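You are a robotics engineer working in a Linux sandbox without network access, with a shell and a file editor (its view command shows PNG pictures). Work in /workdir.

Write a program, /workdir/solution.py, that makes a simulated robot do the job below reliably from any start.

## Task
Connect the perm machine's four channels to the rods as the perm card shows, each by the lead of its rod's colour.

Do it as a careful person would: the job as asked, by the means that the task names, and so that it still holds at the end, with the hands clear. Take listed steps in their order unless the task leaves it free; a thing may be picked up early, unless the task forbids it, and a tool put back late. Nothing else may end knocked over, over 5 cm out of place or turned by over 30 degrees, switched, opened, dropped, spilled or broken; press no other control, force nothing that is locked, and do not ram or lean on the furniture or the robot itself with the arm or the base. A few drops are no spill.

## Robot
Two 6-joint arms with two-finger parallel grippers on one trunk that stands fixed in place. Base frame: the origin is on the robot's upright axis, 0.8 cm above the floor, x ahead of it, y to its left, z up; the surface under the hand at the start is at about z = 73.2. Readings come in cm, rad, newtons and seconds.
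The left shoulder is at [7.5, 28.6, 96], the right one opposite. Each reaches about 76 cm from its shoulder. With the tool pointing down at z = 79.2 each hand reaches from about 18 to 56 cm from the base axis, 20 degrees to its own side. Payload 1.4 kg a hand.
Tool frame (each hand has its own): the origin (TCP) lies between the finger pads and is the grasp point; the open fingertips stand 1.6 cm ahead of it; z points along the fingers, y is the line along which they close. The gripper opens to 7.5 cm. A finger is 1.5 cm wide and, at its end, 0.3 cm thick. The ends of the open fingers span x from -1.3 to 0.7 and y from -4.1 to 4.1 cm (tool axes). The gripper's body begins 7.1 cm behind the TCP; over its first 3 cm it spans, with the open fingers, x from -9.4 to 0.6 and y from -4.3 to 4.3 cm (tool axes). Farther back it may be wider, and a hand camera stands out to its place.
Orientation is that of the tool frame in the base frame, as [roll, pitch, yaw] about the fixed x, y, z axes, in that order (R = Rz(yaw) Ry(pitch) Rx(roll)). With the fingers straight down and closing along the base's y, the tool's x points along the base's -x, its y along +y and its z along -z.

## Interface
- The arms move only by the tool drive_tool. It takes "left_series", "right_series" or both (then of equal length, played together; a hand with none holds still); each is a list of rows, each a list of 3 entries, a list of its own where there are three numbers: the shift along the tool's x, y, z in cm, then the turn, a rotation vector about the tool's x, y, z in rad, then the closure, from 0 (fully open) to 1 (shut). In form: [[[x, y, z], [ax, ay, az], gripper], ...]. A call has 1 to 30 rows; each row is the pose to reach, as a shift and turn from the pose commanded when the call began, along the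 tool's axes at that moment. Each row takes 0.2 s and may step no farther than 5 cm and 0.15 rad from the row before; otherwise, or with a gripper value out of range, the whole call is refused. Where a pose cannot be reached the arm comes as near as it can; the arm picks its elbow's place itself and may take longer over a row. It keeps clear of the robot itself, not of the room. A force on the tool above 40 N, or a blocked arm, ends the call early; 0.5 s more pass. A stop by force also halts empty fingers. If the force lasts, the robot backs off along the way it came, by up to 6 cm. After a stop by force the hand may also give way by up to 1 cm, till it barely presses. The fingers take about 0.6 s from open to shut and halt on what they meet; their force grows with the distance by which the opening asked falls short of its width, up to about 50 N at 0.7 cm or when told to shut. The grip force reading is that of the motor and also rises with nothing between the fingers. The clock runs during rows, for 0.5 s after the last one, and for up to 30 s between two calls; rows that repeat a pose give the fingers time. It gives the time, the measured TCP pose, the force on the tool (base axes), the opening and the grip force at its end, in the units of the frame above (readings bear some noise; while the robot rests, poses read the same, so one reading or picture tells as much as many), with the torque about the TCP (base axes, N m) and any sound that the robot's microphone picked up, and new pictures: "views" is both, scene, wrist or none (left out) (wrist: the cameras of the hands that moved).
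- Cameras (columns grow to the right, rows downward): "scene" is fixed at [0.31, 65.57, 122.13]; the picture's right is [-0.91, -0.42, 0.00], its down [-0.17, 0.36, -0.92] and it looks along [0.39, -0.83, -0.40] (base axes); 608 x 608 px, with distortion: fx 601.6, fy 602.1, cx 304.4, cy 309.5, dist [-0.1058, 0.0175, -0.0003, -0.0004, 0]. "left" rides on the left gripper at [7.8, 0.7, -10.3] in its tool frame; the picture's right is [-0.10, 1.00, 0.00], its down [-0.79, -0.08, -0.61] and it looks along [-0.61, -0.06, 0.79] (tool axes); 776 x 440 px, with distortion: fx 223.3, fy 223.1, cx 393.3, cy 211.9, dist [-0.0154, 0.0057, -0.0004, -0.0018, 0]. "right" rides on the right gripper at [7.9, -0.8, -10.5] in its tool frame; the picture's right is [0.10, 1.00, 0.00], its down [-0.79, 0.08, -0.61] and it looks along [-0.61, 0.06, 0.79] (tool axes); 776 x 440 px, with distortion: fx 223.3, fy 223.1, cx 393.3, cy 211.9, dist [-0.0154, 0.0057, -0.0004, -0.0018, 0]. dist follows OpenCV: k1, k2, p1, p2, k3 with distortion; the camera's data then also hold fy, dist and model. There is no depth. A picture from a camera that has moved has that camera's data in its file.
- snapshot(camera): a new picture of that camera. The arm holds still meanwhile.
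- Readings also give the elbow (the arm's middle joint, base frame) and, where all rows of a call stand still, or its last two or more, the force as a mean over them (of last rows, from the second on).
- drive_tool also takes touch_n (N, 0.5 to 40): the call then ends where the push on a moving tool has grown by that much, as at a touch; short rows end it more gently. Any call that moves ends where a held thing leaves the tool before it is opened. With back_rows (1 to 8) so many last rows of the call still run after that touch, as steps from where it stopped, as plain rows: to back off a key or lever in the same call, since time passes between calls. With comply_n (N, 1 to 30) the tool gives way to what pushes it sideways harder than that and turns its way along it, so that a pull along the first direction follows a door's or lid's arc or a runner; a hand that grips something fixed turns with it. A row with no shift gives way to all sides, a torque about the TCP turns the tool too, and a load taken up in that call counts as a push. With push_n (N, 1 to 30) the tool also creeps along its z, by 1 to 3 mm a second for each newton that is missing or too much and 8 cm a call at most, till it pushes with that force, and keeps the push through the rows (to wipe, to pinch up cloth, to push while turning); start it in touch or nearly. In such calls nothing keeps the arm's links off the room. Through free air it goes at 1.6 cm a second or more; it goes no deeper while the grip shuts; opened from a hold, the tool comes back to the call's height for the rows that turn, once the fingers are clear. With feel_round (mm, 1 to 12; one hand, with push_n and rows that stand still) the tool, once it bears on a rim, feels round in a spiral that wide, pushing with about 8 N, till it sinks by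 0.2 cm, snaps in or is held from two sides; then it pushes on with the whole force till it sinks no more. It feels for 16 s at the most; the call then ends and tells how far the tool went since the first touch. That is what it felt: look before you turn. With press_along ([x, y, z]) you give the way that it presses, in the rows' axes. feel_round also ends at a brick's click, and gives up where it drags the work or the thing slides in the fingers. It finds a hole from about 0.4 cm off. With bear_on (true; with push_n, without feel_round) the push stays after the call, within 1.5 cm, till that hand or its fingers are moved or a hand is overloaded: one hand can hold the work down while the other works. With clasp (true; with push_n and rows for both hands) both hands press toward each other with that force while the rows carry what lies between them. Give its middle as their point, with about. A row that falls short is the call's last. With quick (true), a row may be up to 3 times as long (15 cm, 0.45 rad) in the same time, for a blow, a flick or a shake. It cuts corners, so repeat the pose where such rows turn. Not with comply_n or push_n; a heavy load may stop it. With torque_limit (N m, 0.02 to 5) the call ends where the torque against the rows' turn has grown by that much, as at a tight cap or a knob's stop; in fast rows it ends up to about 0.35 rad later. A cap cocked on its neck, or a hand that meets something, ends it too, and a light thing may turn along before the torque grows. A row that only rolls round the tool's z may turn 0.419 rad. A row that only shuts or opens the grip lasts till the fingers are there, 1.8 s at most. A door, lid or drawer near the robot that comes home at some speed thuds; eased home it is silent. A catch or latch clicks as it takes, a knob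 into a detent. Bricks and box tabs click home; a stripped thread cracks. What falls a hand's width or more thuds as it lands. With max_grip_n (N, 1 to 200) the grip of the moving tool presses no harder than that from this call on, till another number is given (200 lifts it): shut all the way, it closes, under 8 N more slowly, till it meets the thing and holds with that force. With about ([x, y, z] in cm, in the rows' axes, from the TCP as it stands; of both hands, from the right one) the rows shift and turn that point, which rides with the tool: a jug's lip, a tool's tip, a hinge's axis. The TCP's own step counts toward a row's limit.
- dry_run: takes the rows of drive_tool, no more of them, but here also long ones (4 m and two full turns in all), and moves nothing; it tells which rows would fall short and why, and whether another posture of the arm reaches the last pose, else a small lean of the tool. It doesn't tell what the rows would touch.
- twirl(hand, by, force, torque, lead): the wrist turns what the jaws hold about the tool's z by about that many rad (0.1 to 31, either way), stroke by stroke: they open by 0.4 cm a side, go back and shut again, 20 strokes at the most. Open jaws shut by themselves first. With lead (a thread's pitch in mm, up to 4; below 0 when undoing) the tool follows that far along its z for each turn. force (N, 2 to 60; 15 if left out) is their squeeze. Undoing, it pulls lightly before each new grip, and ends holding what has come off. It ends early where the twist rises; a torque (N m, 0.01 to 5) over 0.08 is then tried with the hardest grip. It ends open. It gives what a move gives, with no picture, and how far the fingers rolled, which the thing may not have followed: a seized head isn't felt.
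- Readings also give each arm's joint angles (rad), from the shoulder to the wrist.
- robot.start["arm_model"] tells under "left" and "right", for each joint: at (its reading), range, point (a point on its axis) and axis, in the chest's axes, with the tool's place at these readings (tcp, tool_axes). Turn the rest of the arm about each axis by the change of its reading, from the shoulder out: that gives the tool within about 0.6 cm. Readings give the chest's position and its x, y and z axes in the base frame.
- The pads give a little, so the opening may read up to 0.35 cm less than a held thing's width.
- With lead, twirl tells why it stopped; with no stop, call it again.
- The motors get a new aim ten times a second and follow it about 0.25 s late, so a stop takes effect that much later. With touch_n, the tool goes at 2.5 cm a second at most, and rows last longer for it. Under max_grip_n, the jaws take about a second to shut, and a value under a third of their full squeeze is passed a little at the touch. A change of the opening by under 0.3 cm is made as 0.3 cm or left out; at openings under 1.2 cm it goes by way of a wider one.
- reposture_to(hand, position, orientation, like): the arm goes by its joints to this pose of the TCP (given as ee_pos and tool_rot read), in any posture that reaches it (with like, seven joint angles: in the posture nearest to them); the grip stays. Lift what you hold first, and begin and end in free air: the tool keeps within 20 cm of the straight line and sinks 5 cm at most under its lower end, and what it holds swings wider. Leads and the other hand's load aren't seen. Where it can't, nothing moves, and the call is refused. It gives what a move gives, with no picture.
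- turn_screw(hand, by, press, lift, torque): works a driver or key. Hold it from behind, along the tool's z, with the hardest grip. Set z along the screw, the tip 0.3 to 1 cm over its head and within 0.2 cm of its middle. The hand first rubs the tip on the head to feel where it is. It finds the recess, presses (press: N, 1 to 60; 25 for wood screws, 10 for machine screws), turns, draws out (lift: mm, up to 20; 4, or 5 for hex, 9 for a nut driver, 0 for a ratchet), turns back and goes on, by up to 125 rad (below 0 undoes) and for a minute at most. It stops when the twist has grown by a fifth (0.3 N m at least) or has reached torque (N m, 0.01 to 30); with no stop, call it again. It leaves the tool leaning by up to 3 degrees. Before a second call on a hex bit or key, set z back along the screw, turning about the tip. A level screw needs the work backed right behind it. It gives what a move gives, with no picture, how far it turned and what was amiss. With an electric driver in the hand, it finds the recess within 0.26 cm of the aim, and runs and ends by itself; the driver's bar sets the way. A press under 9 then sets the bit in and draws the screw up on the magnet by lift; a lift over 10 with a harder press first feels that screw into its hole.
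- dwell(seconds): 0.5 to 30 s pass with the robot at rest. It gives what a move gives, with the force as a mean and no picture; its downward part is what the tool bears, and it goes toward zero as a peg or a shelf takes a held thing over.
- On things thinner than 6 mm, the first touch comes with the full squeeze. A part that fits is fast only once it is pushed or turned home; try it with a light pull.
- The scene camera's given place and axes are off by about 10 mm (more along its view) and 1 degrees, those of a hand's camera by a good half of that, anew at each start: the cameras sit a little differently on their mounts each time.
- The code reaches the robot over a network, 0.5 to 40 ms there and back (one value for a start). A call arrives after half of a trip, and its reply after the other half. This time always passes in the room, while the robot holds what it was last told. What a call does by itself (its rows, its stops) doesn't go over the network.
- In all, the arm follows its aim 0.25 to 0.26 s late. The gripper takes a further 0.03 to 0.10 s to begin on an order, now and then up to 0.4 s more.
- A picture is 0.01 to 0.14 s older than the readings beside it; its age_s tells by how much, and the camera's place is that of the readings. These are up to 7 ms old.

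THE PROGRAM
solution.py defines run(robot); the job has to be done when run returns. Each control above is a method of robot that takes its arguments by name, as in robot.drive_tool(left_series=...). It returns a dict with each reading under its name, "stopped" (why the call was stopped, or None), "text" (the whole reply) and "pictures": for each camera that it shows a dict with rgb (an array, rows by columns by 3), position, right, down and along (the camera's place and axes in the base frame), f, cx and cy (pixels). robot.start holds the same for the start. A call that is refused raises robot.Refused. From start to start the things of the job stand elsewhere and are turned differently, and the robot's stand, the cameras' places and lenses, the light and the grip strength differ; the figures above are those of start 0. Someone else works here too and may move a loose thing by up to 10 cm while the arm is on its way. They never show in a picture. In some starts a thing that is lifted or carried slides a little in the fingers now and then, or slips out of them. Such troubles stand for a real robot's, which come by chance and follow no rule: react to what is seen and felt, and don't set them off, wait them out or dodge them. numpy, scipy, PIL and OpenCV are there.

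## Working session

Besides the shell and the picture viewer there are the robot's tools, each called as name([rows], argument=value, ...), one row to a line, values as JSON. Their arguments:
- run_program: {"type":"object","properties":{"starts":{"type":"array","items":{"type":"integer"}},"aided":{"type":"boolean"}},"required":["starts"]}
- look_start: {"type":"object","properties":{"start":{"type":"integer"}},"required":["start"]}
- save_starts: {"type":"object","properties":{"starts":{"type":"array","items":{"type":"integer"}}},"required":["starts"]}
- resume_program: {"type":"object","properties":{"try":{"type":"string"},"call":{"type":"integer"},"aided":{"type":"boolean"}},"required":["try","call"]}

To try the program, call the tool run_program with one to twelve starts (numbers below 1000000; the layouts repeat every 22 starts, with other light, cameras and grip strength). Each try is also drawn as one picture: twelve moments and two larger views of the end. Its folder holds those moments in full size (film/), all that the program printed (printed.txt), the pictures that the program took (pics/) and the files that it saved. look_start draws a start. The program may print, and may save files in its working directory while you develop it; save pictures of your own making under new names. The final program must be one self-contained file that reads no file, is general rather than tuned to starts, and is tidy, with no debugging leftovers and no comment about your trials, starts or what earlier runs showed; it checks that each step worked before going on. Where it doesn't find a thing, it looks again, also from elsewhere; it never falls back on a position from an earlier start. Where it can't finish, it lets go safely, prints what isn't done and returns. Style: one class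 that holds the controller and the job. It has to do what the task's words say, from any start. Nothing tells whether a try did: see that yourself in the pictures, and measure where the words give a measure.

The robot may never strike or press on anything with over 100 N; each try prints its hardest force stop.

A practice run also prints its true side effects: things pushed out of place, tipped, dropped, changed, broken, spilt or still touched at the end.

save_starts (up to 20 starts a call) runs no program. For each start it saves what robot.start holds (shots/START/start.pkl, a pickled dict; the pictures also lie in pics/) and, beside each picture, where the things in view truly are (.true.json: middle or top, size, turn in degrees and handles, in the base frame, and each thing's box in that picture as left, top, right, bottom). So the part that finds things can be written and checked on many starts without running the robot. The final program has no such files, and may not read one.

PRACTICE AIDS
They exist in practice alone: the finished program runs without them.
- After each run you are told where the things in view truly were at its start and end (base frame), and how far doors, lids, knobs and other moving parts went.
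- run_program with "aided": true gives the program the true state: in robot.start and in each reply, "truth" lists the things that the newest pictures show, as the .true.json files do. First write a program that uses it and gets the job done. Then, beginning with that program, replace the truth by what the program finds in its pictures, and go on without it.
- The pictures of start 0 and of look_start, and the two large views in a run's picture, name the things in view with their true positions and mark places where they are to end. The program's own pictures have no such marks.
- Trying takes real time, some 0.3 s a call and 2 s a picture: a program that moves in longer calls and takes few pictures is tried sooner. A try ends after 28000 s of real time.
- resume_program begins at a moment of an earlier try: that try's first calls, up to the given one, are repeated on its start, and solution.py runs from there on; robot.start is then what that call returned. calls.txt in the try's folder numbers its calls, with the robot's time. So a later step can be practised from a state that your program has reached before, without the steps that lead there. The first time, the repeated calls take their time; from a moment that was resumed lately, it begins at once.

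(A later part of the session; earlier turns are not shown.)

View /workdir/v/a.png

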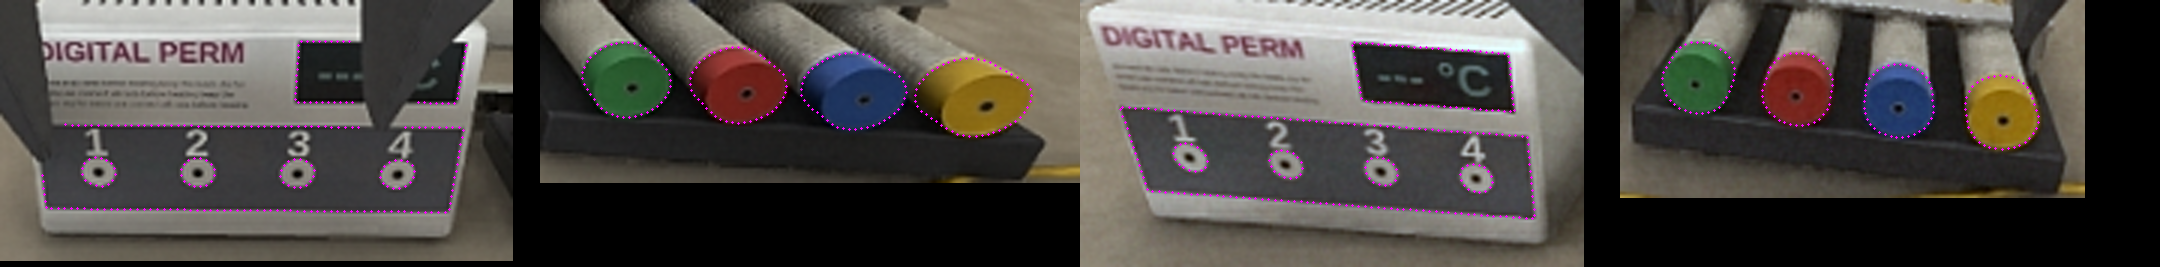

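```bash
cd /workdir && ls -la . src dev runs && cat src/00_head.py src/10_arm.py
```

```text
.:
total 44
drwxr-xr-x  9 agent agent 4096 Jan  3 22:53 .
drwxr-xr-x 22 root  root  4096 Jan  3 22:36 ..
drwxr-xr-x  2 agent agent 4096 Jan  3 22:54 dev
drwxr-xr-x  2 agent agent 4096 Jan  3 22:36 pics
drwxr-xr-x  7 agent agent 4096 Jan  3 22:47 runs
drwxr-xr-x 44 agent agent 4096 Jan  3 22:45 shots
-rw-r--r--  1 agent agent 5110 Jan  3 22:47 solution.py
drwxr-xr-x  2 agent agent 4096 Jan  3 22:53 src
drwxr-xr-x  3 agent agent 4096 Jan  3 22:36 start0
drwxr-xr-x  2 agent agent 4096 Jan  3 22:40 v

dev:
total 336
drwxr-xr-x 2 agent agent   4096 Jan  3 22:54 .
drwxr-xr-x 9 agent agent   4096 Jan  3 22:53 ..
-rw-r--r-- 1 agent agent   2065 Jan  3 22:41 base.py
-rw-r--r-- 1 agent agent   3002 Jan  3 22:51 cal.py
-rw-r--r-- 1 agent agent   1286 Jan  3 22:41 e1.py
-rw-r--r-- 1 agent agent   1297 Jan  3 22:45 e2.py
-rw-r--r-- 1 agent agent   1688 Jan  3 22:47 e3.py
-rw-r--r-- 1 agent agent    777 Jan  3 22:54 ed.py
-rw-r--r-- 1 agent agent   3639 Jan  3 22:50 fing.py
-rw-r--r-- 1 agent agent   5808 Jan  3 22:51 geo.py
-rw-r--r-- 1 agent agent   1357 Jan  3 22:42 kin.py
-rw-r--r-- 1 agent agent   7519 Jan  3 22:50 mounts.pkl
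-rw-r--r-- 1 agent agent 261814 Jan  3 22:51 obs.pkl
-rw-r--r-- 1 agent agent    816 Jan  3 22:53 off.py
-rw-r--r-- 1 agent agent    677 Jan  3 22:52 reach.py
-rw-r--r-- 1 agent agent    938 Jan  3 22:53 t1.py
-rw-r--r-- 1 agent agent    454 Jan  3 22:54 t2.py
-rw-r--r-- 1 agent agent   1151 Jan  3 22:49 u.py
-rw-r--r-- 1 agent agent   2738 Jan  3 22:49 vis.py

runs:
total 28
drwxr-xr-x 7 agent agent 4096 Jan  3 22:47 .
drwxr-xr-x 9 agent agent 4096 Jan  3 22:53 ..
drwxr-xr-x 4 agent agent 4096 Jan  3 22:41 003_start0
drwxr-xr-x 4 agent agent 4096 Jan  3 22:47 005_start0
drwxr-xr-x 4 agent agent 4096 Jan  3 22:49 006_start0
drwxr-xr-x 4 agent agent 4096 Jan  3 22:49 006_start13
drwxr-xr-x 4 agent agent 4096 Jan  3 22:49 006_start3

src:
total 48
drwxr-xr-x 2 agent agent  4096 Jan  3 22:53 .
drwxr-xr-x 9 agent agent  4096 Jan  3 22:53 ..
-rw-r--r-- 1 agent agent  4467 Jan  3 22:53 00_head.py
-rw-r--r-- 1 agent agent  7994 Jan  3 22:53 10_arm.py
-rw-r--r-- 1 agent agent  4726 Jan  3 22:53 20_filter.py
-rw-r--r-- 1 agent agent 12367 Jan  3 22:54 30_pictures.py
"""Wire the perm machine's four channels to the rods as the perm card shows.

Lengths are in cm. A pose is (origin, axes). The hand frame sits at the TCP with z from the
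fingertips to the wrist and x away from the camera. The machine's and the holder's frames sit
under the middle of their fronts with x along the sockets; a plug's sits in the middle of its
body with x along its pin.

One Kalman filter holds the arms' joint errors, the camera mounts, the table's height and the
poses of the things. It is fed by fitting the things' outlines to the hand cameras' pictures.
"""
import itertools
from types import SimpleNamespace

import cv2
import numpy as np
from scipy import ndimage
from scipy.spatial.transform import Rotation

SIDE = {"left": 1, "right": -1}
COLOURS = ("red", "green", "blue", "yellow")
TONES = {"light": (.33, .33, .33), "dark": (-.33, -.33, -.33), "red": (.8, -1., 0.),
         "green": (-.9, 1., 0.), "blue": (-.8, 0., 1.), "yellow": (.35, .45, -1.)}
UNITS = ("machine", "holder")

# The parts.
UNIT_HEIGHT = {"machine": 11.7, "holder": 6.7}
UNIT_WIDTH, UNIT_DEPTH = 21., 12.
SOCKETS = np.array([(0, y, 3.6) for y in (7.2, 2.4, -2.4, -7.2)])
RING_RADIUS, CAP_RADIUS, CAP_DEPTH = .81, 1.59, 1.31
BAND = ((-9.97, 9.97), (1.44, 6.17))
DISPLAY = ((-9.44, -2.10), (7.45, 10.43))
PLUG_HALF = np.array([1.4, .7, .7])
PLUG_ROUNDING, PIN, BOOT, CORD = .2, 1.4, 1., 42.

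# The hand. FINGER_EDGE is a finger's outline as its camera sees it, y from the pad outward.
TOOL_TO_HAND = np.diag([-1., 1., -1.])
FINGER_EDGE = np.array([(-.65, 2.26, 5.4), (-.63, 2.18, 4.62), (-.63, .68, 1.02), (-.64, .21, -1.63),
                        (-.54, -.03, -1.76), (.68, -.07, -1.56), (3.97, .09, 2.2)])
FULL_OPENING = 7.5

# The arm, from the shoulder out.
JOINTS = [0, 1, 3, 4, 5, 6]
STIFFNESS = np.array([80., 80., 80., 10., 10., 10.])
FLEX = np.array([.001, .001, .001, .009, .009, .009])
PLAY = np.array([.0035, .0015, .001, .0015, .0025, .0025])

# Where each quantity lies in the filter's state.
SLOTS = {name: slice(6 * i, 6 * i + 6) for i, name in enumerate(
    [(kind, hand) for hand in SIDE for kind in ("offset", "play", "mount")]
    + ["machine", "holder", "plug", "held"])}
TABLE = 6 * len(SLOTS)
UP = np.array([0., 0., 1.])


def turn(vector):
    return cv2.Rodrigues(np.array(vector, float))[0]


def turn_vector(axes):
    return Rotation.from_matrix(axes).as_rotvec()


def axes_of(yaw, pitch=0., roll=0.):
    return turn([0, 0, yaw]) @ turn([0, pitch, 0]) @ turn([roll, 0, 0])


def compose(a, b):
    return a[0] + a[1] @ b[0], a[1] @ b[1]


def invert(a):
    return -a[1].T @ a[0], a[1].T


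def place(pose, points):
    return np.asarray(points, float) @ pose[1].T + pose[0]


def lattice(*axes):
    return np.array(list(itertools.product(*axes)), float)


def norm(vectors):
    return np.linalg.norm(vectors, axis=-1)


def disc(centre, radius):
    angles = np.linspace(0, 2 * np.pi, 32, endpoint=False)
    return centre + radius * np.c_[0 * angles, np.cos(angles), np.sin(angles)]


def rounded_box(half, radius):
    ways = lattice(*[(0, .5, 1)] * 3)
    ways = ways[ways.max(1) == 1]
    corner = half - radius + radius * ways / norm(ways)[:, None]
    return np.vstack([corner * signs for signs in lattice(*[(-1, 1)] * 3)])


def sample(image, pixels):
    pixels = np.asarray(pixels, np.float32)
    grid = pixels.reshape(-1, *pixels.shape[-2:])
    values = cv2.remap(image, grid[..., 0], grid[..., 1], cv2.INTER_LINEAR)
    return values.reshape(pixels.shape[:-1] + image.shape[2:])


PLUG_BODY = rounded_box(PLUG_HALF, PLUG_ROUNDING)
PLUG_BOOT = np.vstack([disc([-PLUG_HALF[0], 0, 0], .42), disc([-PLUG_HALF[0] - BOOT, 0, 0], .3)])
PIN_TIP = np.array([PLUG_HALF[0] + PIN, 0, 0])


class PermJob:
    """The controller and the job."""

    def __init__(self, robot):
        self.robot = robot
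        self.reading = robot.start
        self.arms = {hand: self.build_arm(hand) for hand in SIDE}
        self.state = np.zeros(TABLE + 1)
        self.covariance = np.zeros((TABLE + 1, TABLE + 1))
        self.state[TABLE], self.covariance[TABLE, TABLE] = 74., 1.5 ** 2
        for hand in SIDE:
            self.assume(("offset", hand), 0, [.02, .03, .03, .045, .04, .06])
            self.assume(("play", hand), 0, PLAY)
            self.assume(("mount", hand), 0, [.4, .4, .8, .008, .008, .008])
        self.known = set()
        self.card = None
        self.rods = None
        self.seated = {}
        self.holding = None

    # ------------------------------------------------------------------ kinematics

    def build_arm(self, hand):
        start = self.robot.start
        model, picture = start["arm_model"][hand], start["pictures"][hand]
        chest = np.array(start["chest position"], float)
        axes = np.array(model["axis"], float)[JOINTS]
        tool = Rotation.from_matrix(np.array(model["tool_axes"]).T).as_matrix()
        rest = chest + model["tcp"], tool @ TOOL_TO_HAND
        lens = np.array([picture[way] for way in ("right", "down", "along")]).T
        camera = np.array(picture["position"], float), Rotation.from_matrix(lens).as_matrix()
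        angles = np.array(model["at"], float)[JOINTS]
        return SimpleNamespace(
            zero=angles, rest=rest, limits=np.array(model["range"], float)[JOINTS].T,
            points=chest + np.array(model["point"])[JOINTS], axes=axes / norm(axes)[:, None],
            camera=compose(invert(rest), camera), command=angles.copy(), closure=0.,
            sag=np.zeros(6), friction=np.array([.008, .018, .016, .013, .014, .008]))

    def links(self, hand, angles):
        """The hand's pose, and a point on each joint's axis and its direction."""
        arm = self.arms[hand]
        moved, points, axes = (np.zeros(3), np.eye(3)), [], []
        for point, axis, change in zip(arm.points, arm.axes, angles - arm.zero):
            points.append(moved[0] + moved[1] @ point)
            axes.append(moved[1] @ axis)
            step = turn(axis * change)
            moved = compose(moved, (point - step @ point, step))
        return compose(moved, arm.rest), np.array(points), np.array(axes)

    def jacobian(self, hand, angles, at=(0, 0, 0)):
        pose, points, axes = self.links(hand, angles)
        return np.vstack([np.cross(axes, place(pose, at) - points).T, axes.T])

    def motors(self, hand):
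        return np.array(self.reading[hand + "_joint angles"], float)[JOINTS]

    def droop(self, hand, angles):
        """How far each joint bends past its motor under the arm's weight."""
        pose, points, axes = self.links(hand, angles)
        masses = np.array([0, 1.5, 1., .45, .4, .75])
        middles = np.vstack([(points[:-1] + points[1:]) / 2, place(pose, [4, 0, 9])])
        return FLEX * [-.0981 * masses[i:] @ np.cross(axes[i], middles[i:] - points[i])[:, 2]
                       for i in range(6)]

    def joint_error(self, hand, state):
        return state[SLOTS["offset", hand]] + state[SLOTS["play", hand]]

    def true_angles(self, hand, motors=None):
        motors = self.motors(hand) if motors is None else motors
        return motors + self.droop(hand, motors) + self.joint_error(hand, self.state)

    def hand_pose(self, hand, motors=None):
        return self.links(hand, self.true_angles(hand, motors))[0]

    def reach(self, hand, pose, seed=None, margin=.04):
        """Motor angles that truly put the hand at a pose, or None."""
        arm = self.arms[hand]
        if seed is None:
            outward = pose[0] - arm.points[0]
            bearing = np.arctan2(outward[1], outward[0])
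            across = axes_of(-bearing) @ pose[1][:, 1]
            roll = np.arctan2(-across[0], across[1])
            seed = np.array([-SIDE[hand] * bearing, .7, 1.8, .3, 1.57, SIDE[hand] * roll])
        low, high = arm.limits[0] + margin, arm.limits[1] - margin
        motors = np.clip(seed, low, high)
        error = self.true_angles(hand, motors) - motors
        for _ in range(16):
            at, points, axes = self.links(hand, motors + error)
            miss = np.r_[pose[0] - at[0], 20 * turn_vector(pose[1] @ at[1].T)]
            if norm(miss) < .005:
                return motors
            slopes = np.c_[np.cross(axes, at[0] - points), 20 * axes]
            step = np.linalg.solve(slopes @ slopes.T + .1 * np.eye(6), slopes @ miss)
            motors = np.clip(motors + step * min(1, .5 / abs(step).max()), low, high)
        return None

    # ------------------------------------------------------------------ motion

    def take(self, reply):
        """Keep a reply's readings; a joint that has moved may lie anywhere in its play."""
        before = {hand: self.motors(hand) for hand in SIDE}
        self.reading = reply
        for hand in SIDE:
            kept = np.exp(-abs(self.motors(hand) - before[hand]) / .01 - .02)
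            slot = SLOTS["play", hand]
            self.state[slot] *= kept
            self.covariance[slot] *= kept[:, None]
            self.covariance[:, slot] *= kept
            self.loosen(("play", hand), PLAY * np.sqrt(1 - kept ** 2))

    def drive(self, hand, commands, hold=0):
        """Send joint commands, one a row. False if the robot cut them short."""
        arm = self.arms[hand]
        rows, last = [], arm.command
        for command in list(commands) + [commands[-1]] * hold:
            shift, axes = compose(invert(self.links(hand, last)[0]), self.links(hand, command)[0])
            count = int(max(norm(shift) / 4.5, norm(turn_vector(axes)) / .135)) + 1
            rows += list(np.linspace(last, command, count + 1)[1:])
            last = command
        while rows:
            origin, series = invert(self.links(hand, arm.command)[0]), []
            while rows and len(series) < 30 and (not series or norm(series[-1][1]) < 2.5):
                arm.command = rows.pop(0)
                shift, axes = compose(origin, self.links(hand, arm.command)[0])
                series.append([(TOOL_TO_HAND @ shift).tolist(),
                               (TOOL_TO_HAND @ turn_vector(axes)).tolist(), arm.closure])
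            self.take(self.robot.drive_tool(**{hand + "_series": series}))
            if self.reading["stopped"] or "out of reach" in self.reading["text"]:
                arm.command = self.motors(hand)
                return False
        return True

    def follow(self, hand, path, hold=4, learn=True):
        """Take the motors along a path, leading each by its friction."""
        arm = self.arms[hand]
        last, way, commands = self.motors(hand), np.zeros(6), []
        run = np.zeros(6)
        for angles in path:
            step = angles - last
            run = np.where(step * run > 0, run + step, np.where(step == 0, run, step))
            way = np.clip(way + step / .0015, -1, 1)
            commands.append(angles + arm.sag + way * arm.friction)
            last = angles
        if not self.drive(hand, commands, hold):
            return False
        if learn and hold:
            short = np.clip(last - self.motors(hand), -.008, .008) * (abs(run) > .02)
            arm.sag += .2 * short
            arm.friction = np.clip(arm.friction + .2 * short * way, .002, .06)
        return True

    def line(self, hand, start, pose, speed):
        """Motor angles along a straight line that eases to its end, or None."""
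        begin = self.hand_pose(hand, start)
        shift, spin = pose[0] - begin[0], turn_vector(pose[1] @ begin[1].T)
        count = int(max(norm(shift) / (.2 * speed), norm(spin) / .09)) + 2
        path = [start]
        for part in np.sin(np.linspace(0, np.pi / 2, count + 1)[1:]):
            path.append(self.reach(hand, (begin[0] + part * shift, turn(part * spin) @ begin[1]), path[-1], .01))
            if path[-1] is None:
                return None
        return path[1:]

    def slide(self, hand, pose, speed=6., hold=4, learn=True):
        path = self.line(hand, self.motors(hand), pose, speed)
        return path is not None and self.follow(hand, path, hold, learn)

    @staticmethod
    def swing(start, goal):
        count = int(abs(goal - start).max() / .08) + 3
        return [start + part * (goal - start) for part in np.sin(np.linspace(0, np.pi / 2, count)[1:]) ** 2]

    def set_opening(self, hand, opening, hold=4):
        self.arms[hand].closure = float(1 - opening / FULL_OPENING)
        return self.drive(hand, [self.arms[hand].command], hold)

    def opening(self, hand):
        return self.reading[hand + "_width"]
```

```bash
cd /workdir && cat src/20_filter.py src/30_pictures.py
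```

```text
    # ------------------------------------------------------------------ the filter

    def assume(self, name, values, spread):
        slot = SLOTS[name]
        self.state[slot] = values
        self.covariance[slot] = 0
        self.covariance[:, slot] = 0
        self.loosen(name, spread)

    def loosen(self, name, spread):
        self.covariance[SLOTS[name], SLOTS[name]] += np.diag(np.square(spread))

    def assume_pose(self, name, pose, spread):
        origin = pose[0] - (0 if name == "held" else self.state[TABLE] * UP)
        self.assume(name, np.r_[origin, Rotation.from_matrix(pose[1]).as_euler("ZYX")], spread)

    def pose(self, name, state=None):
        """A thing's pose in the base frame; that of the held plug in the hand frame."""
        state = self.state if state is None else state
        values = state[SLOTS[name]]
        return values[:3] + (0 if name == "held" else state[TABLE] * UP), axes_of(*values[3:])

    def camera(self, shot, frame=None, state=None):
        """The pose of a shot's camera in a thing's frame, the hand's, or the base frame."""
        state = self.state if state is None else state
        mount = state[SLOTS["mount", shot.hand]]
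        pose = compose(self.arms[shot.hand].camera, (mount[:3], turn(mount[3:])))
        if frame not in ("hand", "held"):
            pose = compose(self.links(shot.hand, shot.angles + self.joint_error(shot.hand, state))[0], pose)
        return pose if frame in (None, "hand") else compose(invert(self.pose(frame, state)), pose)

    def sensitivity(self, shot, frame, state):
        """How the camera shifts and turns in that frame with each entry of the state."""
        origin, axes = self.camera(shot, frame, state)
        slopes = np.zeros((6, len(state)))
        names = [("mount", shot.hand)] + [frame] * (frame != "hand")
        if frame not in ("hand", "held"):
            names.append(("offset", shot.hand))
        for i in np.r_[(TABLE, *(SLOTS[name] for name in names))]:
            moved = self.camera(shot, frame, state + 1e-5 * (np.arange(len(state)) == i))
            spin = moved[1] @ axes.T
            slopes[:, i] = np.r_[moved[0] - origin, spin[2, 1], spin[0, 2], spin[1, 0]] / 1e-5
        slopes[:, SLOTS["play", shot.hand]] = slopes[:, SLOTS["offset", shot.hand]]
        return slopes

    def correct(self, shot, frame, state, points, normals, offsets, weights):
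        """One Kalman step on how far model points lie off in the picture, along their normals."""
        camera = self.camera(shot, frame, state)
        here = self.project(shot, camera, points)
        pull = np.stack([((self.project(shot, camera, points + 1e-3 * way) - here) * normals).sum(1) / 1e-3
                         for way in np.eye(3)], 1)
        rows = -np.c_[pull, np.cross(points - camera[0], pull)]
        slopes = self.sensitivity(shot, frame, state)
        information = rows.T @ (rows * weights[:, None]) @ slopes
        spread = self.covariance @ slopes.T
        gain = spread @ np.linalg.inv(np.eye(6) + information @ spread)
        covariance = self.covariance - gain @ information @ self.covariance
        change = gain @ (rows.T @ (weights * offsets) + information @ (state - self.state))
        moved = slopes @ change
        surprise = moved @ np.linalg.solve(slopes @ spread + 1e-10 * np.eye(6), moved)
        return self.state + change, (covariance + covariance.T) / 2, surprise

    def fit(self, shot, frame, state=None, radii=(5, 4, 3, 2, 2)):
        """Fit a thing's outlines to a shot's edges; nothing is kept until the fit is accepted."""
        state = self.state if state is None else state
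        result = SimpleNamespace(match=0., surprise=0., count=0)
        for radius in radii:
            camera = self.camera(shot, frame, state)
            points, normals, tones, noise = self.outlines(shot, frame, state)
            if len(points) < 12:
                return SimpleNamespace(match=0., surprise=0., count=0)
            offsets, found = self.find_edges(shot, self.project(shot, camera, points), normals, tones, radius)
            weights = found / (1 + (offsets / (.45 * radius)) ** 2) ** 2 / noise ** 2
            state, covariance, surprise = self.correct(shot, frame, state, points, normals, offsets, weights)
            result = SimpleNamespace(state=state, covariance=covariance, surprise=surprise, count=len(points),
                                     match=np.mean(found & (abs(offsets) < 1.)))
        return result

    def accept(self, result, match=.65, surprise=40):
        if result.match < match or result.surprise > surprise:
            return False
        self.state, self.covariance = result.state, result.covariance
        return True

    # ------------------------------------------------------------------ pictures

    def look(self, hand):
        """A new picture, white-balanced on the grey gripper."""
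        picture = self.robot.snapshot(camera=hand)["pictures"][hand]
        motors = self.motors(hand)
        shot = SimpleNamespace(
            hand=hand, angles=motors + self.droop(hand, motors), opening=self.opening(hand),
            rgb=np.asarray(picture["rgb"], np.float32), holding=self.holding == hand,
            focal=np.array([picture["f"], picture.get("fy", picture["f"])]),
            centre=np.array([picture["cx"], picture["cy"]]), dist=np.array(picture.get("dist", np.zeros(5))))
        housing = lattice([-.6], np.linspace(-2.5, 2.5, 30), np.linspace(6.5, 8, 10))
        grey = sample(shot.rgb, self.project(shot, self.camera(shot, "hand"), housing)).mean(0) + 1
        shot.rgb = shot.rgb * np.clip(grey.mean() / grey, .75, 1.35).astype(np.float32)
        return shot

    @staticmethod
    def project(shot, camera, points):
        seen = (points - camera[0]) @ camera[1]
        depth = np.maximum(seen[..., 2], .3)
        x, y = seen[..., 0] / depth, seen[..., 1] / depth
        k1, k2, p1, p2, k3 = shot.dist
        square = np.minimum(x * x + y * y, 6)
        gain = 1 + square * (k1 + square * (k2 + square * k3)) + np.clip(2 * (p1 * y + p2 * x), -.1, .1)
        return np.stack([x * gain + p2 * square, y * gain + p1 * square], -1) * shot.focal + shot.centre

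    @staticmethod
    def colour_masks(rgb):
        hue, strength, value = np.moveaxis(cv2.cvtColor(rgb.astype(np.float32), cv2.COLOR_RGB2HSV), -1, 0)
        lit = value > 28
        return {"red": lit & (strength > .52) & ((hue < 14) | (hue > 335)),
                "yellow": lit & (strength > .58) & (hue > 30) & (hue < 66),
                "green": lit & (strength > .33) & (hue > 85) & (hue < 165),
                "blue": lit & (strength > .42) & (hue > 200) & (hue < 245)}

    def clear_view(self, shot, frame=None, state=None, units=False):
        """Where the view of a thing isn't blocked by the hand, by plugs or by the units."""
        solids = []
        if frame != "hand":
            camera, half = self.camera(shot, "hand", state), shot.opening / 2
            wide = max(4.5, half + 2.3)
            solids += [(camera, lattice((-.7, 1.2), (-wide, wide), (5.2, 6))),
                       (camera, lattice((0, 6), (-4.5, 4.5), (6, 12)))]
            if frame != "held":
                finger = np.vstack([FINGER_EDGE, [(7, 0, 5.4), (-.6, 0, 5.4), (-.6, 0, 1)]]) + [0, half, 0]
                solids += [(camera, finger[part] * [1, side, 1]) for side in (1, -1)
                           for part in ([0, 1, 2, 6, 7, 8, 9], [2, 3, 4, 5, 6, 9])]
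        if frame in ("plug", "held"):
            camera = self.camera(shot, frame, state)
            if camera[0][0] < 0:
                solids.append((camera, PLUG_BOOT))
        elif frame != "hand":
            cameras = [self.camera(shot, "held", state)] * shot.holding
            cameras += [compose(invert(self.seat(index)), self.camera(shot, unit, state))
                        for unit, index in self.seated]
            solids += [(camera, part) for camera in cameras for part in (PLUG_BODY, PLUG_BOOT)]
        if units:
            solids += [(self.camera(shot, unit, state), self.unit_box(unit)) for unit in self.known]
        clear = np.ones(shot.rgb.shape[:2], np.uint8)
        for camera, points in solids:
            points = points[(points - camera[0]) @ camera[1][:, 2] > .5]
            if len(points) > 2:
                cv2.fillConvexPoly(clear, cv2.convexHull(np.int32(self.project(shot, camera, points).round())), 0)
        return cv2.erode(clear, np.ones((5, 5), np.uint8)).astype(np.float32)

    @staticmethod
    def seat(index, gap=0.):
        """The pose, in its unit, of a plug that lacks `gap` of being home."""
        return SOCKETS[index] - [PLUG_HALF[0] + gap, 0, 0], np.eye(3)

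    @staticmethod
    def unit_box(unit):
        return lattice((0, UNIT_DEPTH), (-UNIT_WIDTH / 2, UNIT_WIDTH / 2), (0, UNIT_HEIGHT[unit]))

    def shapes(self, shot, frame, camera):
        """A thing's outlines as (corner points, tone inside, error of an edge in pixels)."""
        if frame == "hand":
            edge = FINGER_EDGE + [0, shot.opening / 2, 0]
            return [(edge[::-1], "dark", 1.2), (edge * [1, -1, 1], "dark", 1.2)]
        if frame == "machine":
            solids = [(disc(socket, RING_RADIUS), "light", .6) for socket in SOCKETS]
            solids += [(lattice([0], *panel), "dark", .8) for panel in (BAND, DISPLAY)]
        elif frame == "holder":
            solids = [(np.vstack([disc(socket + [x, 0, 0], CAP_RADIUS) for x in (0, CAP_DEPTH)]), colour, 1.)
                      for socket, colour in zip(SOCKETS, self.rods)]
        else:
            solids = [(PLUG_BODY, self.colour, .9)]
        shapes = []
        for points, tone, noise in solids:
            rim = cv2.convexHull(np.float32(self.project(shot, camera, points)), returnPoints=False).ravel()
            shapes.append((points[np.r_[rim, rim[0]]], tone, noise))
        return shapes

    def outlines(self, shot, frame, state):
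        """The visible points of those outlines, with their outward normals, tones and errors."""
        camera = self.camera(shot, frame, state)
        rows = []
        for corners, tone, noise in self.shapes(shot, frame, camera):
            run = np.r_[0, np.cumsum(norm(np.diff(self.project(shot, camera, corners), axis=0)))]
            stops = np.linspace(1, run[-1] - 1, int(np.clip(run[-1] / 2, 16, 150)))
            before, points, after = (np.stack([np.interp(stops + step, run, c) for c in corners.T], 1)
                                     for step in (-.7, 0, .7))
            along = self.project(shot, camera, after) - self.project(shot, camera, before)
            normals = along[:, ::-1] * [1, -1] / (norm(along)[:, None] + 1e-9)
            rows.append(np.c_[points, normals, np.tile([*TONES[tone], noise], (len(points), 1))])
        rows = np.vstack(rows)
        rows = rows[sample(self.clear_view(shot, frame, state), self.project(shot, camera, rows[:, :3])) > .99]
        return rows[:, :3], rows[:, 3:5], rows[:, 5:8], rows[:, 8]

    @staticmethod
    def find_edges(shot, pixels, normals, tones, radius):
        """How far along each normal the tone drops most steeply, and whether it drops at all."""
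        steps = np.arange(-radius - 2, radius + 2.1, .5)
        profiles = sample(shot.rgb, pixels[:, None] + steps[:, None] * normals[:, None])
        drops = -2 * ndimage.gaussian_filter1d((profiles * tones[:, None]).sum(2), 1.6, order=1, mode="nearest")
        peaks = (drops == ndimage.maximum_filter1d(drops, 3)) & (abs(steps) <= radius + .5)
        scores = peaks * drops * np.exp(-.5 * (steps / radius) ** 2)
        best = np.clip(scores.argmax(1), 1, len(steps) - 2)
        before, top, after = (drops[np.arange(len(best)), best + step] for step in (-1, 0, 1))
        offsets = steps[best] + .25 * (before - after) / np.minimum(before - 2 * top + after, -1e-6)
        found = (scores.max(1) > 0) & (top > 2.5)
        return np.where(found, offsets, 0), found

    def best_shift(self, shot, frame, shifts, gap=2.5):
        """The shift of a thing, in its own frame, that puts its outlines on the most contrast."""
        points, normals, tones, _ = self.outlines(shot, frame, self.state)
        if not len(points):
            return np.zeros(3)
        few = slice(None, None, len(points) // 60 + 1)
        pixels = self.project(shot, self.camera(shot, frame), points[few] + shifts[:, None])
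        smooth = cv2.GaussianBlur(shot.rgb, (0, 0), gap / 2)
        step = sample(smooth, pixels - gap * normals[few]) - sample(smooth, pixels + gap * normals[few])
        return shifts[np.tanh((step * tones[few]).sum(2) / 50).mean(1).argmax()]

    def calibrate_mount(self, shot):
        """Find how the camera sits on the hand from the open fingers."""
        lens = self.arms[shot.hand].camera[1]
        across = np.arange(-1.6, 1.61, .2)
        shift = self.best_shift(shot, "hand", lattice(across, across, np.arange(-3, 3.1, .3)) @ lens.T, 3)
        guess = self.state.copy()
        guess[SLOTS["mount", shot.hand]][:3] -= shift @ lens
        return self.accept(self.fit(shot, "hand", guess), .8)

    # ------------------------------------------------------------------ machine, holder and card

    @staticmethod
    def front_pattern(unit, scale):
        """What a unit's front looks like, and the unit's points at the pattern's corners."""
        top = 11. if unit == "machine" else 6.2
        y, z = np.meshgrid(np.arange(10.3, -10.31, -1 / scale), np.arange(top, .6, -1 / scale))
        aside = abs(y[..., None] - SOCKETS[:, 1]).min(-1)
        radius = np.hypot(aside, z - SOCKETS[0, 2])
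        pattern = 1. * (radius < CAP_RADIUS)
        if unit == "machine":
            pattern = np.ones_like(y)
            for (ys, zs), shade in ((BAND, .45), (DISPLAY, .15), (((0, 9.8), (7.3, 10.5)), .8)):
                pattern[(y > ys[0]) & (y < ys[1]) & (z > zs[0]) & (z < zs[1])] = shade
            pattern[(aside < .4) & (z > 4.4) & (z < 5.9)] = .7
            pattern[radius < RING_RADIUS] = .9
        corners = lattice([0], y[0, [0, -1]], z[[0, -1], 0])
        return cv2.GaussianBlur(pattern.astype(np.float32), (0, 0), .6), corners

    def search_unit(self, shot, unit):
        """Find a unit anywhere before the robot by the pattern of its front."""
        scale = 2.5
        pattern, corners = self.front_pattern(unit, scale)
        masks = self.colour_masks(shot.rgb)
        image = shot.rgb.mean(2) / 128 if unit == "machine" else sum(masks.values()).astype(np.float32)
        image = cv2.GaussianBlur(image, (0, 0), 1)
        camera = self.camera(shot)
        y, z = np.meshgrid(np.arange(42, -42, -1 / scale), np.arange(19, -8, -1 / scale))
        spots = np.int32(lattice((0, pattern.shape[1] - 1), (0, pattern.shape[0] - 1)))
        grain = np.float32(np.indices(y.shape).sum(0) % 2 * .1)  # keeps blank areas from correlating
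        hits = []
        for distance, yaw, roll in lattice(15 * 1.06 ** np.arange(22), (-.2, 0, .2), np.arange(-2, 3) * .06):
            middle = np.array([camera[0][0] + distance, camera[0][1], self.state[TABLE]])
            plane = place((middle, axes_of(yaw, 0, roll)), np.stack([0 * y, y, z], -1))
            scores = cv2.matchTemplate(sample(image, self.project(shot, camera, plane)) + grain, pattern,
                                       cv2.TM_CCOEFF_NORMED)
            row, column = np.unravel_index(scores.argmax(), scores.shape)
            hits.append((scores[row, column], yaw, plane[row + spots[:, 1], column + spots[:, 0]]))
        saved = self.state.copy(), self.covariance.copy(), self.rods
        for _, yaw, spanned in sorted(hits, key=lambda hit: -hit[0])[:6]:
            self.assume(unit, [*spanned.mean(0)[:2], .02, yaw, 0, 0], [8, 8, .1, .3, .012, .01])
            pixels, guess = self.project(shot, camera, spanned), self.state
            for _ in range(4):
                miss = pixels - self.project(shot, self.camera(shot, unit, guess), corners)
                guess = self.correct(shot, unit, guess, np.repeat(corners, 2, 0), np.tile(np.eye(2), (4, 1)),
                                     miss.ravel(), np.full(8, .15))[0]
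            if unit == "holder" and saved[2] is None:
                caps = self.project(shot, self.camera(shot, unit, guess), np.array([disc(s, 1) for s in SOCKETS]))
                shares = np.array([sample(np.float32(masks[colour]), caps).mean(1) for colour in COLOURS])
                self.rods = [COLOURS[i] for i in shares.argmax(0)]
                if len(set(self.rods)) < 4:
                    continue
            result = self.fit(shot, unit, guess, (7, 6, 5, 4, 3, 2, 2))
            if result.count > 60 and self.accept(result, .75):
                self.known.add(unit)
                return True
        self.state, self.covariance, self.rods = saved
        return False

    def track_unit(self, shot, unit):
        """Refine a unit's pose, if it shows where it is thought to be."""
        if unit not in self.known:
            return False
        result = self.fit(shot, unit)
        return result.count > 40 and self.accept(result, .7)
```

```bash
cd /workdir && for f in dev/u.py dev/ed.py dev/off.py dev/t1.py dev/t2.py dev/base.py; do echo "=== $f"; cat $f; done
```

```text
=== dev/u.py
import pickle,cv2,numpy as np,glob,json
from scipy.spatial.transform import Rotation as Rot
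np.set_printoptions(precision=2, suppress=True, linewidth=160)
def load(r,s='*'):
    return pickle.load(open(glob.glob(f'/workdir/runs/{r:03d}_start{s}/log.pkl')[0],'rb'))
def pics(L,cams=('left','right','scene')):
    return [(i,c,p) for i,o in enumerate(L) for c,p in (o.get('pictures') or {}).items() if c in cams]
def sheet(ims,cols,name='a',size=None):
    if size: ims=[cv2.resize(i,size,interpolation=cv2.INTER_AREA if i.shape[1]>size[0] else cv2.INTER_CUBIC) for i in ims]
    h=max(i.shape[0] for i in ims); w=max(i.shape[1] for i in ims)
    ims=[np.pad(i,((0,h-i.shape[0]),(0,w-i.shape[1]),(0,0))) for i in ims]
    ims+= [ims[0]*0]*(-len(ims)%cols)
    cv2.imwrite(f'/workdir/v/{name}.png',np.vstack([np.hstack(ims[i:i+cols]) for i in range(0,len(ims),cols)])[:,:,::-1])
def lab(im,t):
    im=np.ascontiguousarray(im).copy(); cv2.putText(im,str(t),(4,16),0,0.5,(0,0,0),3); cv2.putText(im,str(t),(4,16),0,0.5,(255,255,0),1); return im
def crop(im,x0,y0,x1,y1,k):
    return cv2.resize(im[y0:y1,x0:x1],None,fx=k,fy=k,interpolation=cv2.INTER_CUBIC)
=== dev/ed.py
import glob
def rep(old,new,count=1):
    hits=[f for f in sorted(glob.glob('/workdir/src/[0-9]*.py')) if old in open(f).read()]
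    assert len(hits)==1 or (count==0 and hits),('files',hits,old[:60])
    for f in hits:
        s=open(f).read()
        assert count==0 or s.count(old)==count,(s.count(old),old[:60])
        open(f,'w').write(s.replace(old,new))
def method(name,text):
    import re
    hits=[f for f in sorted(glob.glob('/workdir/src/[0-9]*.py')) if f'    def {name}(' in open(f).read()]
    assert len(hits)==1,(name,hits)
    s=open(hits[0]).read()
    m=re.search(r'(    @staticmethod\n)?    def '+name+r'\(.*?\n(?=    def |    @|    # ---|\Z)',s,re.S)
    open(hits[0],'w').write(s[:m.start()]+(text.strip('\n')+'\n\n' if text.strip() else '')+s[m.end():])
=== dev/off.py
from u import *
import types,time
def module():
    m=types.ModuleType('sol'); exec(compile(''.join(open(f).read() for f in sorted(glob.glob('/workdir/src/[0-9]*.py'))),'sol','exec'),m.__dict__); return m
S=module()
class Fake:
    def __init__(s,start): s.start=start
    def snapshot(s,camera): return s.now
def overlay(job,shot,frame,state=None,k=4,pad=15):
    state=job.state if state is None else state
    P,n,t,_=job.outlines(shot,frame,state); uv=job.project(shot,job.camera(shot,frame,state),P)
    if not len(uv): uv=np.array([[388,200.]])
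    x0,y0=np.maximum(uv.min(0)-pad,0).astype(int); x1,y1=(uv.max(0)+pad).astype(int)
    im=crop(np.clip(shot.rgb,0,255).astype(np.uint8),x0,y0,x1,y1,k)
    for u in uv: cv2.circle(im,tuple(((u-[x0,y0]+.5)*k).astype(int)),1,(255,0,255),-1)
    return im[::-1,::-1]
=== dev/t1.py
from off import *
import sys
for s in (0,3,13):
    L=load(6,s); r=Fake(L[0]); job=S.PermJob(r); shots=[]
    order=[(4,'left'),(23,'right')]+[(i,h) for i,h,p in pics(L,('left','right')) if i not in (0,1,2,4,23)]
    for n,(i,h) in enumerate(order):
        job.take(L[i]); r.now=L[i]; shot=job.look(h); t=time.time(); o=[]
        if n<2:
            o.append(job.calibrate_mount(shot))
            for u in S.UNITS: o.append(job.search_unit(shot,u))
            print(o,round(time.time()-t,1),job.rods)
        else:
            for u in S.UNITS:
                f=job.fit(shot,u); o.append((f.count,round(float(f.match),2),round(f.surprise))); job.track_unit(shot,u)
            if s==0: print(i,o,end=' ')
        shots.append((i,shot,job.state.copy()))
    print(); print(job.state[-1],[(job.pose(u)[0]+job.pose(u)[1]@[6,0,0],np.degrees(job.state[S.SLOTS[u]][3:])) for u in S.UNITS]); print(job.state[:6]*1000,job.state[18:24]*1000)
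=== dev/t2.py
from off import *
ims=[]
L=load(6,0); r=Fake(L[0]); job=S.PermJob(r)
acc=job.accept
def a2(f,*a,**k):
    ok=acc(f,*a,**k); print('  fit',f.count,f.match,f.surprise,ok,job.state[:6]*1000,job.state[12:18],job.state[-1]); return ok
job.accept=a2
for i,h in [(4,'left'),(23,'right')]:
    job.take(L[i]); r.now=L[i]; shot=job.look(h); job.calibrate_mount(shot)
    for u in S.UNITS: job.search_unit(shot,u); ims.append(overlay(job,shot,u,k=3))
sheet(ims,4)
=== dev/base.py
import numpy as np, cv2, pickle, time
from scipy.spatial.transform import Rotation as Rot
np.set_printoptions(precision=2, suppress=True, linewidth=160)

def tool_axes(heading, tilt, lean=0.0):
    """heading: way that -x of the tool faces; tilt: fingers swung toward it."""
    R0 = np.diag([-1.0, 1.0, -1.0])
    return Rot.from_euler('ZXY', [heading, lean, -tilt]).as_matrix() @ R0

class Dev:
    def __init__(s, robot):
        s.r = robot; s.last = robot.start; s.grip = {'left':0.0,'right':0.0}; s.log=[]; s.n=0
        s.cmd={h:s.pose(h) for h in ('left','right')}
    def pose(s,h):
        return np.array(s.last[h+'_ee_pos'],float), Rot.from_euler('xyz', s.last[h+'_tool_rot']).as_matrix()
    def keep(s,out,tag=''):
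        o={k:v for k,v in out.items()}
        o['tag']=tag; o['cmd']=dict(s.cmd)
        s.log.append(o)
        if 'left_ee_pos' in out: s.last=out
    def rows(s,h,p,R,g,step,turn,hold):
        p0,R0=s.cmd[h]
        d=R0.T@(np.array(p,float)-p0); w=Rot.from_matrix(R0.T@R).as_rotvec()
        n=int(max(1,np.ceil(np.linalg.norm(d)/step),np.ceil(np.linalg.norm(w)/turn)))
        n=min(n,30-hold)
        rows=[[list(d*k/n),list(w*k/n),g] for k in range(1,n+1)]
        return rows+[rows[-1]]*hold
    def go(s,h,p=None,R=None,g=None,step=3.0,turn=0.12,hold=0,tag='',**kw):
        if p is None: p=s.cmd[h][0]
        if R is None: R=s.cmd[h][1]
        if g is not None: s.grip[h]=g
        out=s.r.drive_tool(**{h+'_series':s.rows(h,p,R,s.grip[h],step,turn,hold)},**kw)
        s.cmd[h]=(np.array(p,float),R)
        s.keep(out,tag)
        pm,Rm=s.pose(h)
        print(f"[{len(s.log)-1}] {tag} {h} t={out['time_s']} cmd",np.array(p),'err',pm-p,'rot',np.degrees(Rot.from_matrix(Rm@R.T).as_rotvec()),'F',out[h+'_force'],'w',out[h+'_width'],out[h+'_finger_force'],out['stopped'] or '')
        if out['stopped']: s.cmd[h]=(pm,Rm)
        return out
    def snap(s,c,tag=''):
        out=s.r.snapshot(camera=c); s.keep(out,tag); return out['pictures'][c]
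    def save(s):
        pickle.dump([s.r.start]+s.log,open('log.pkl','wb'))
```

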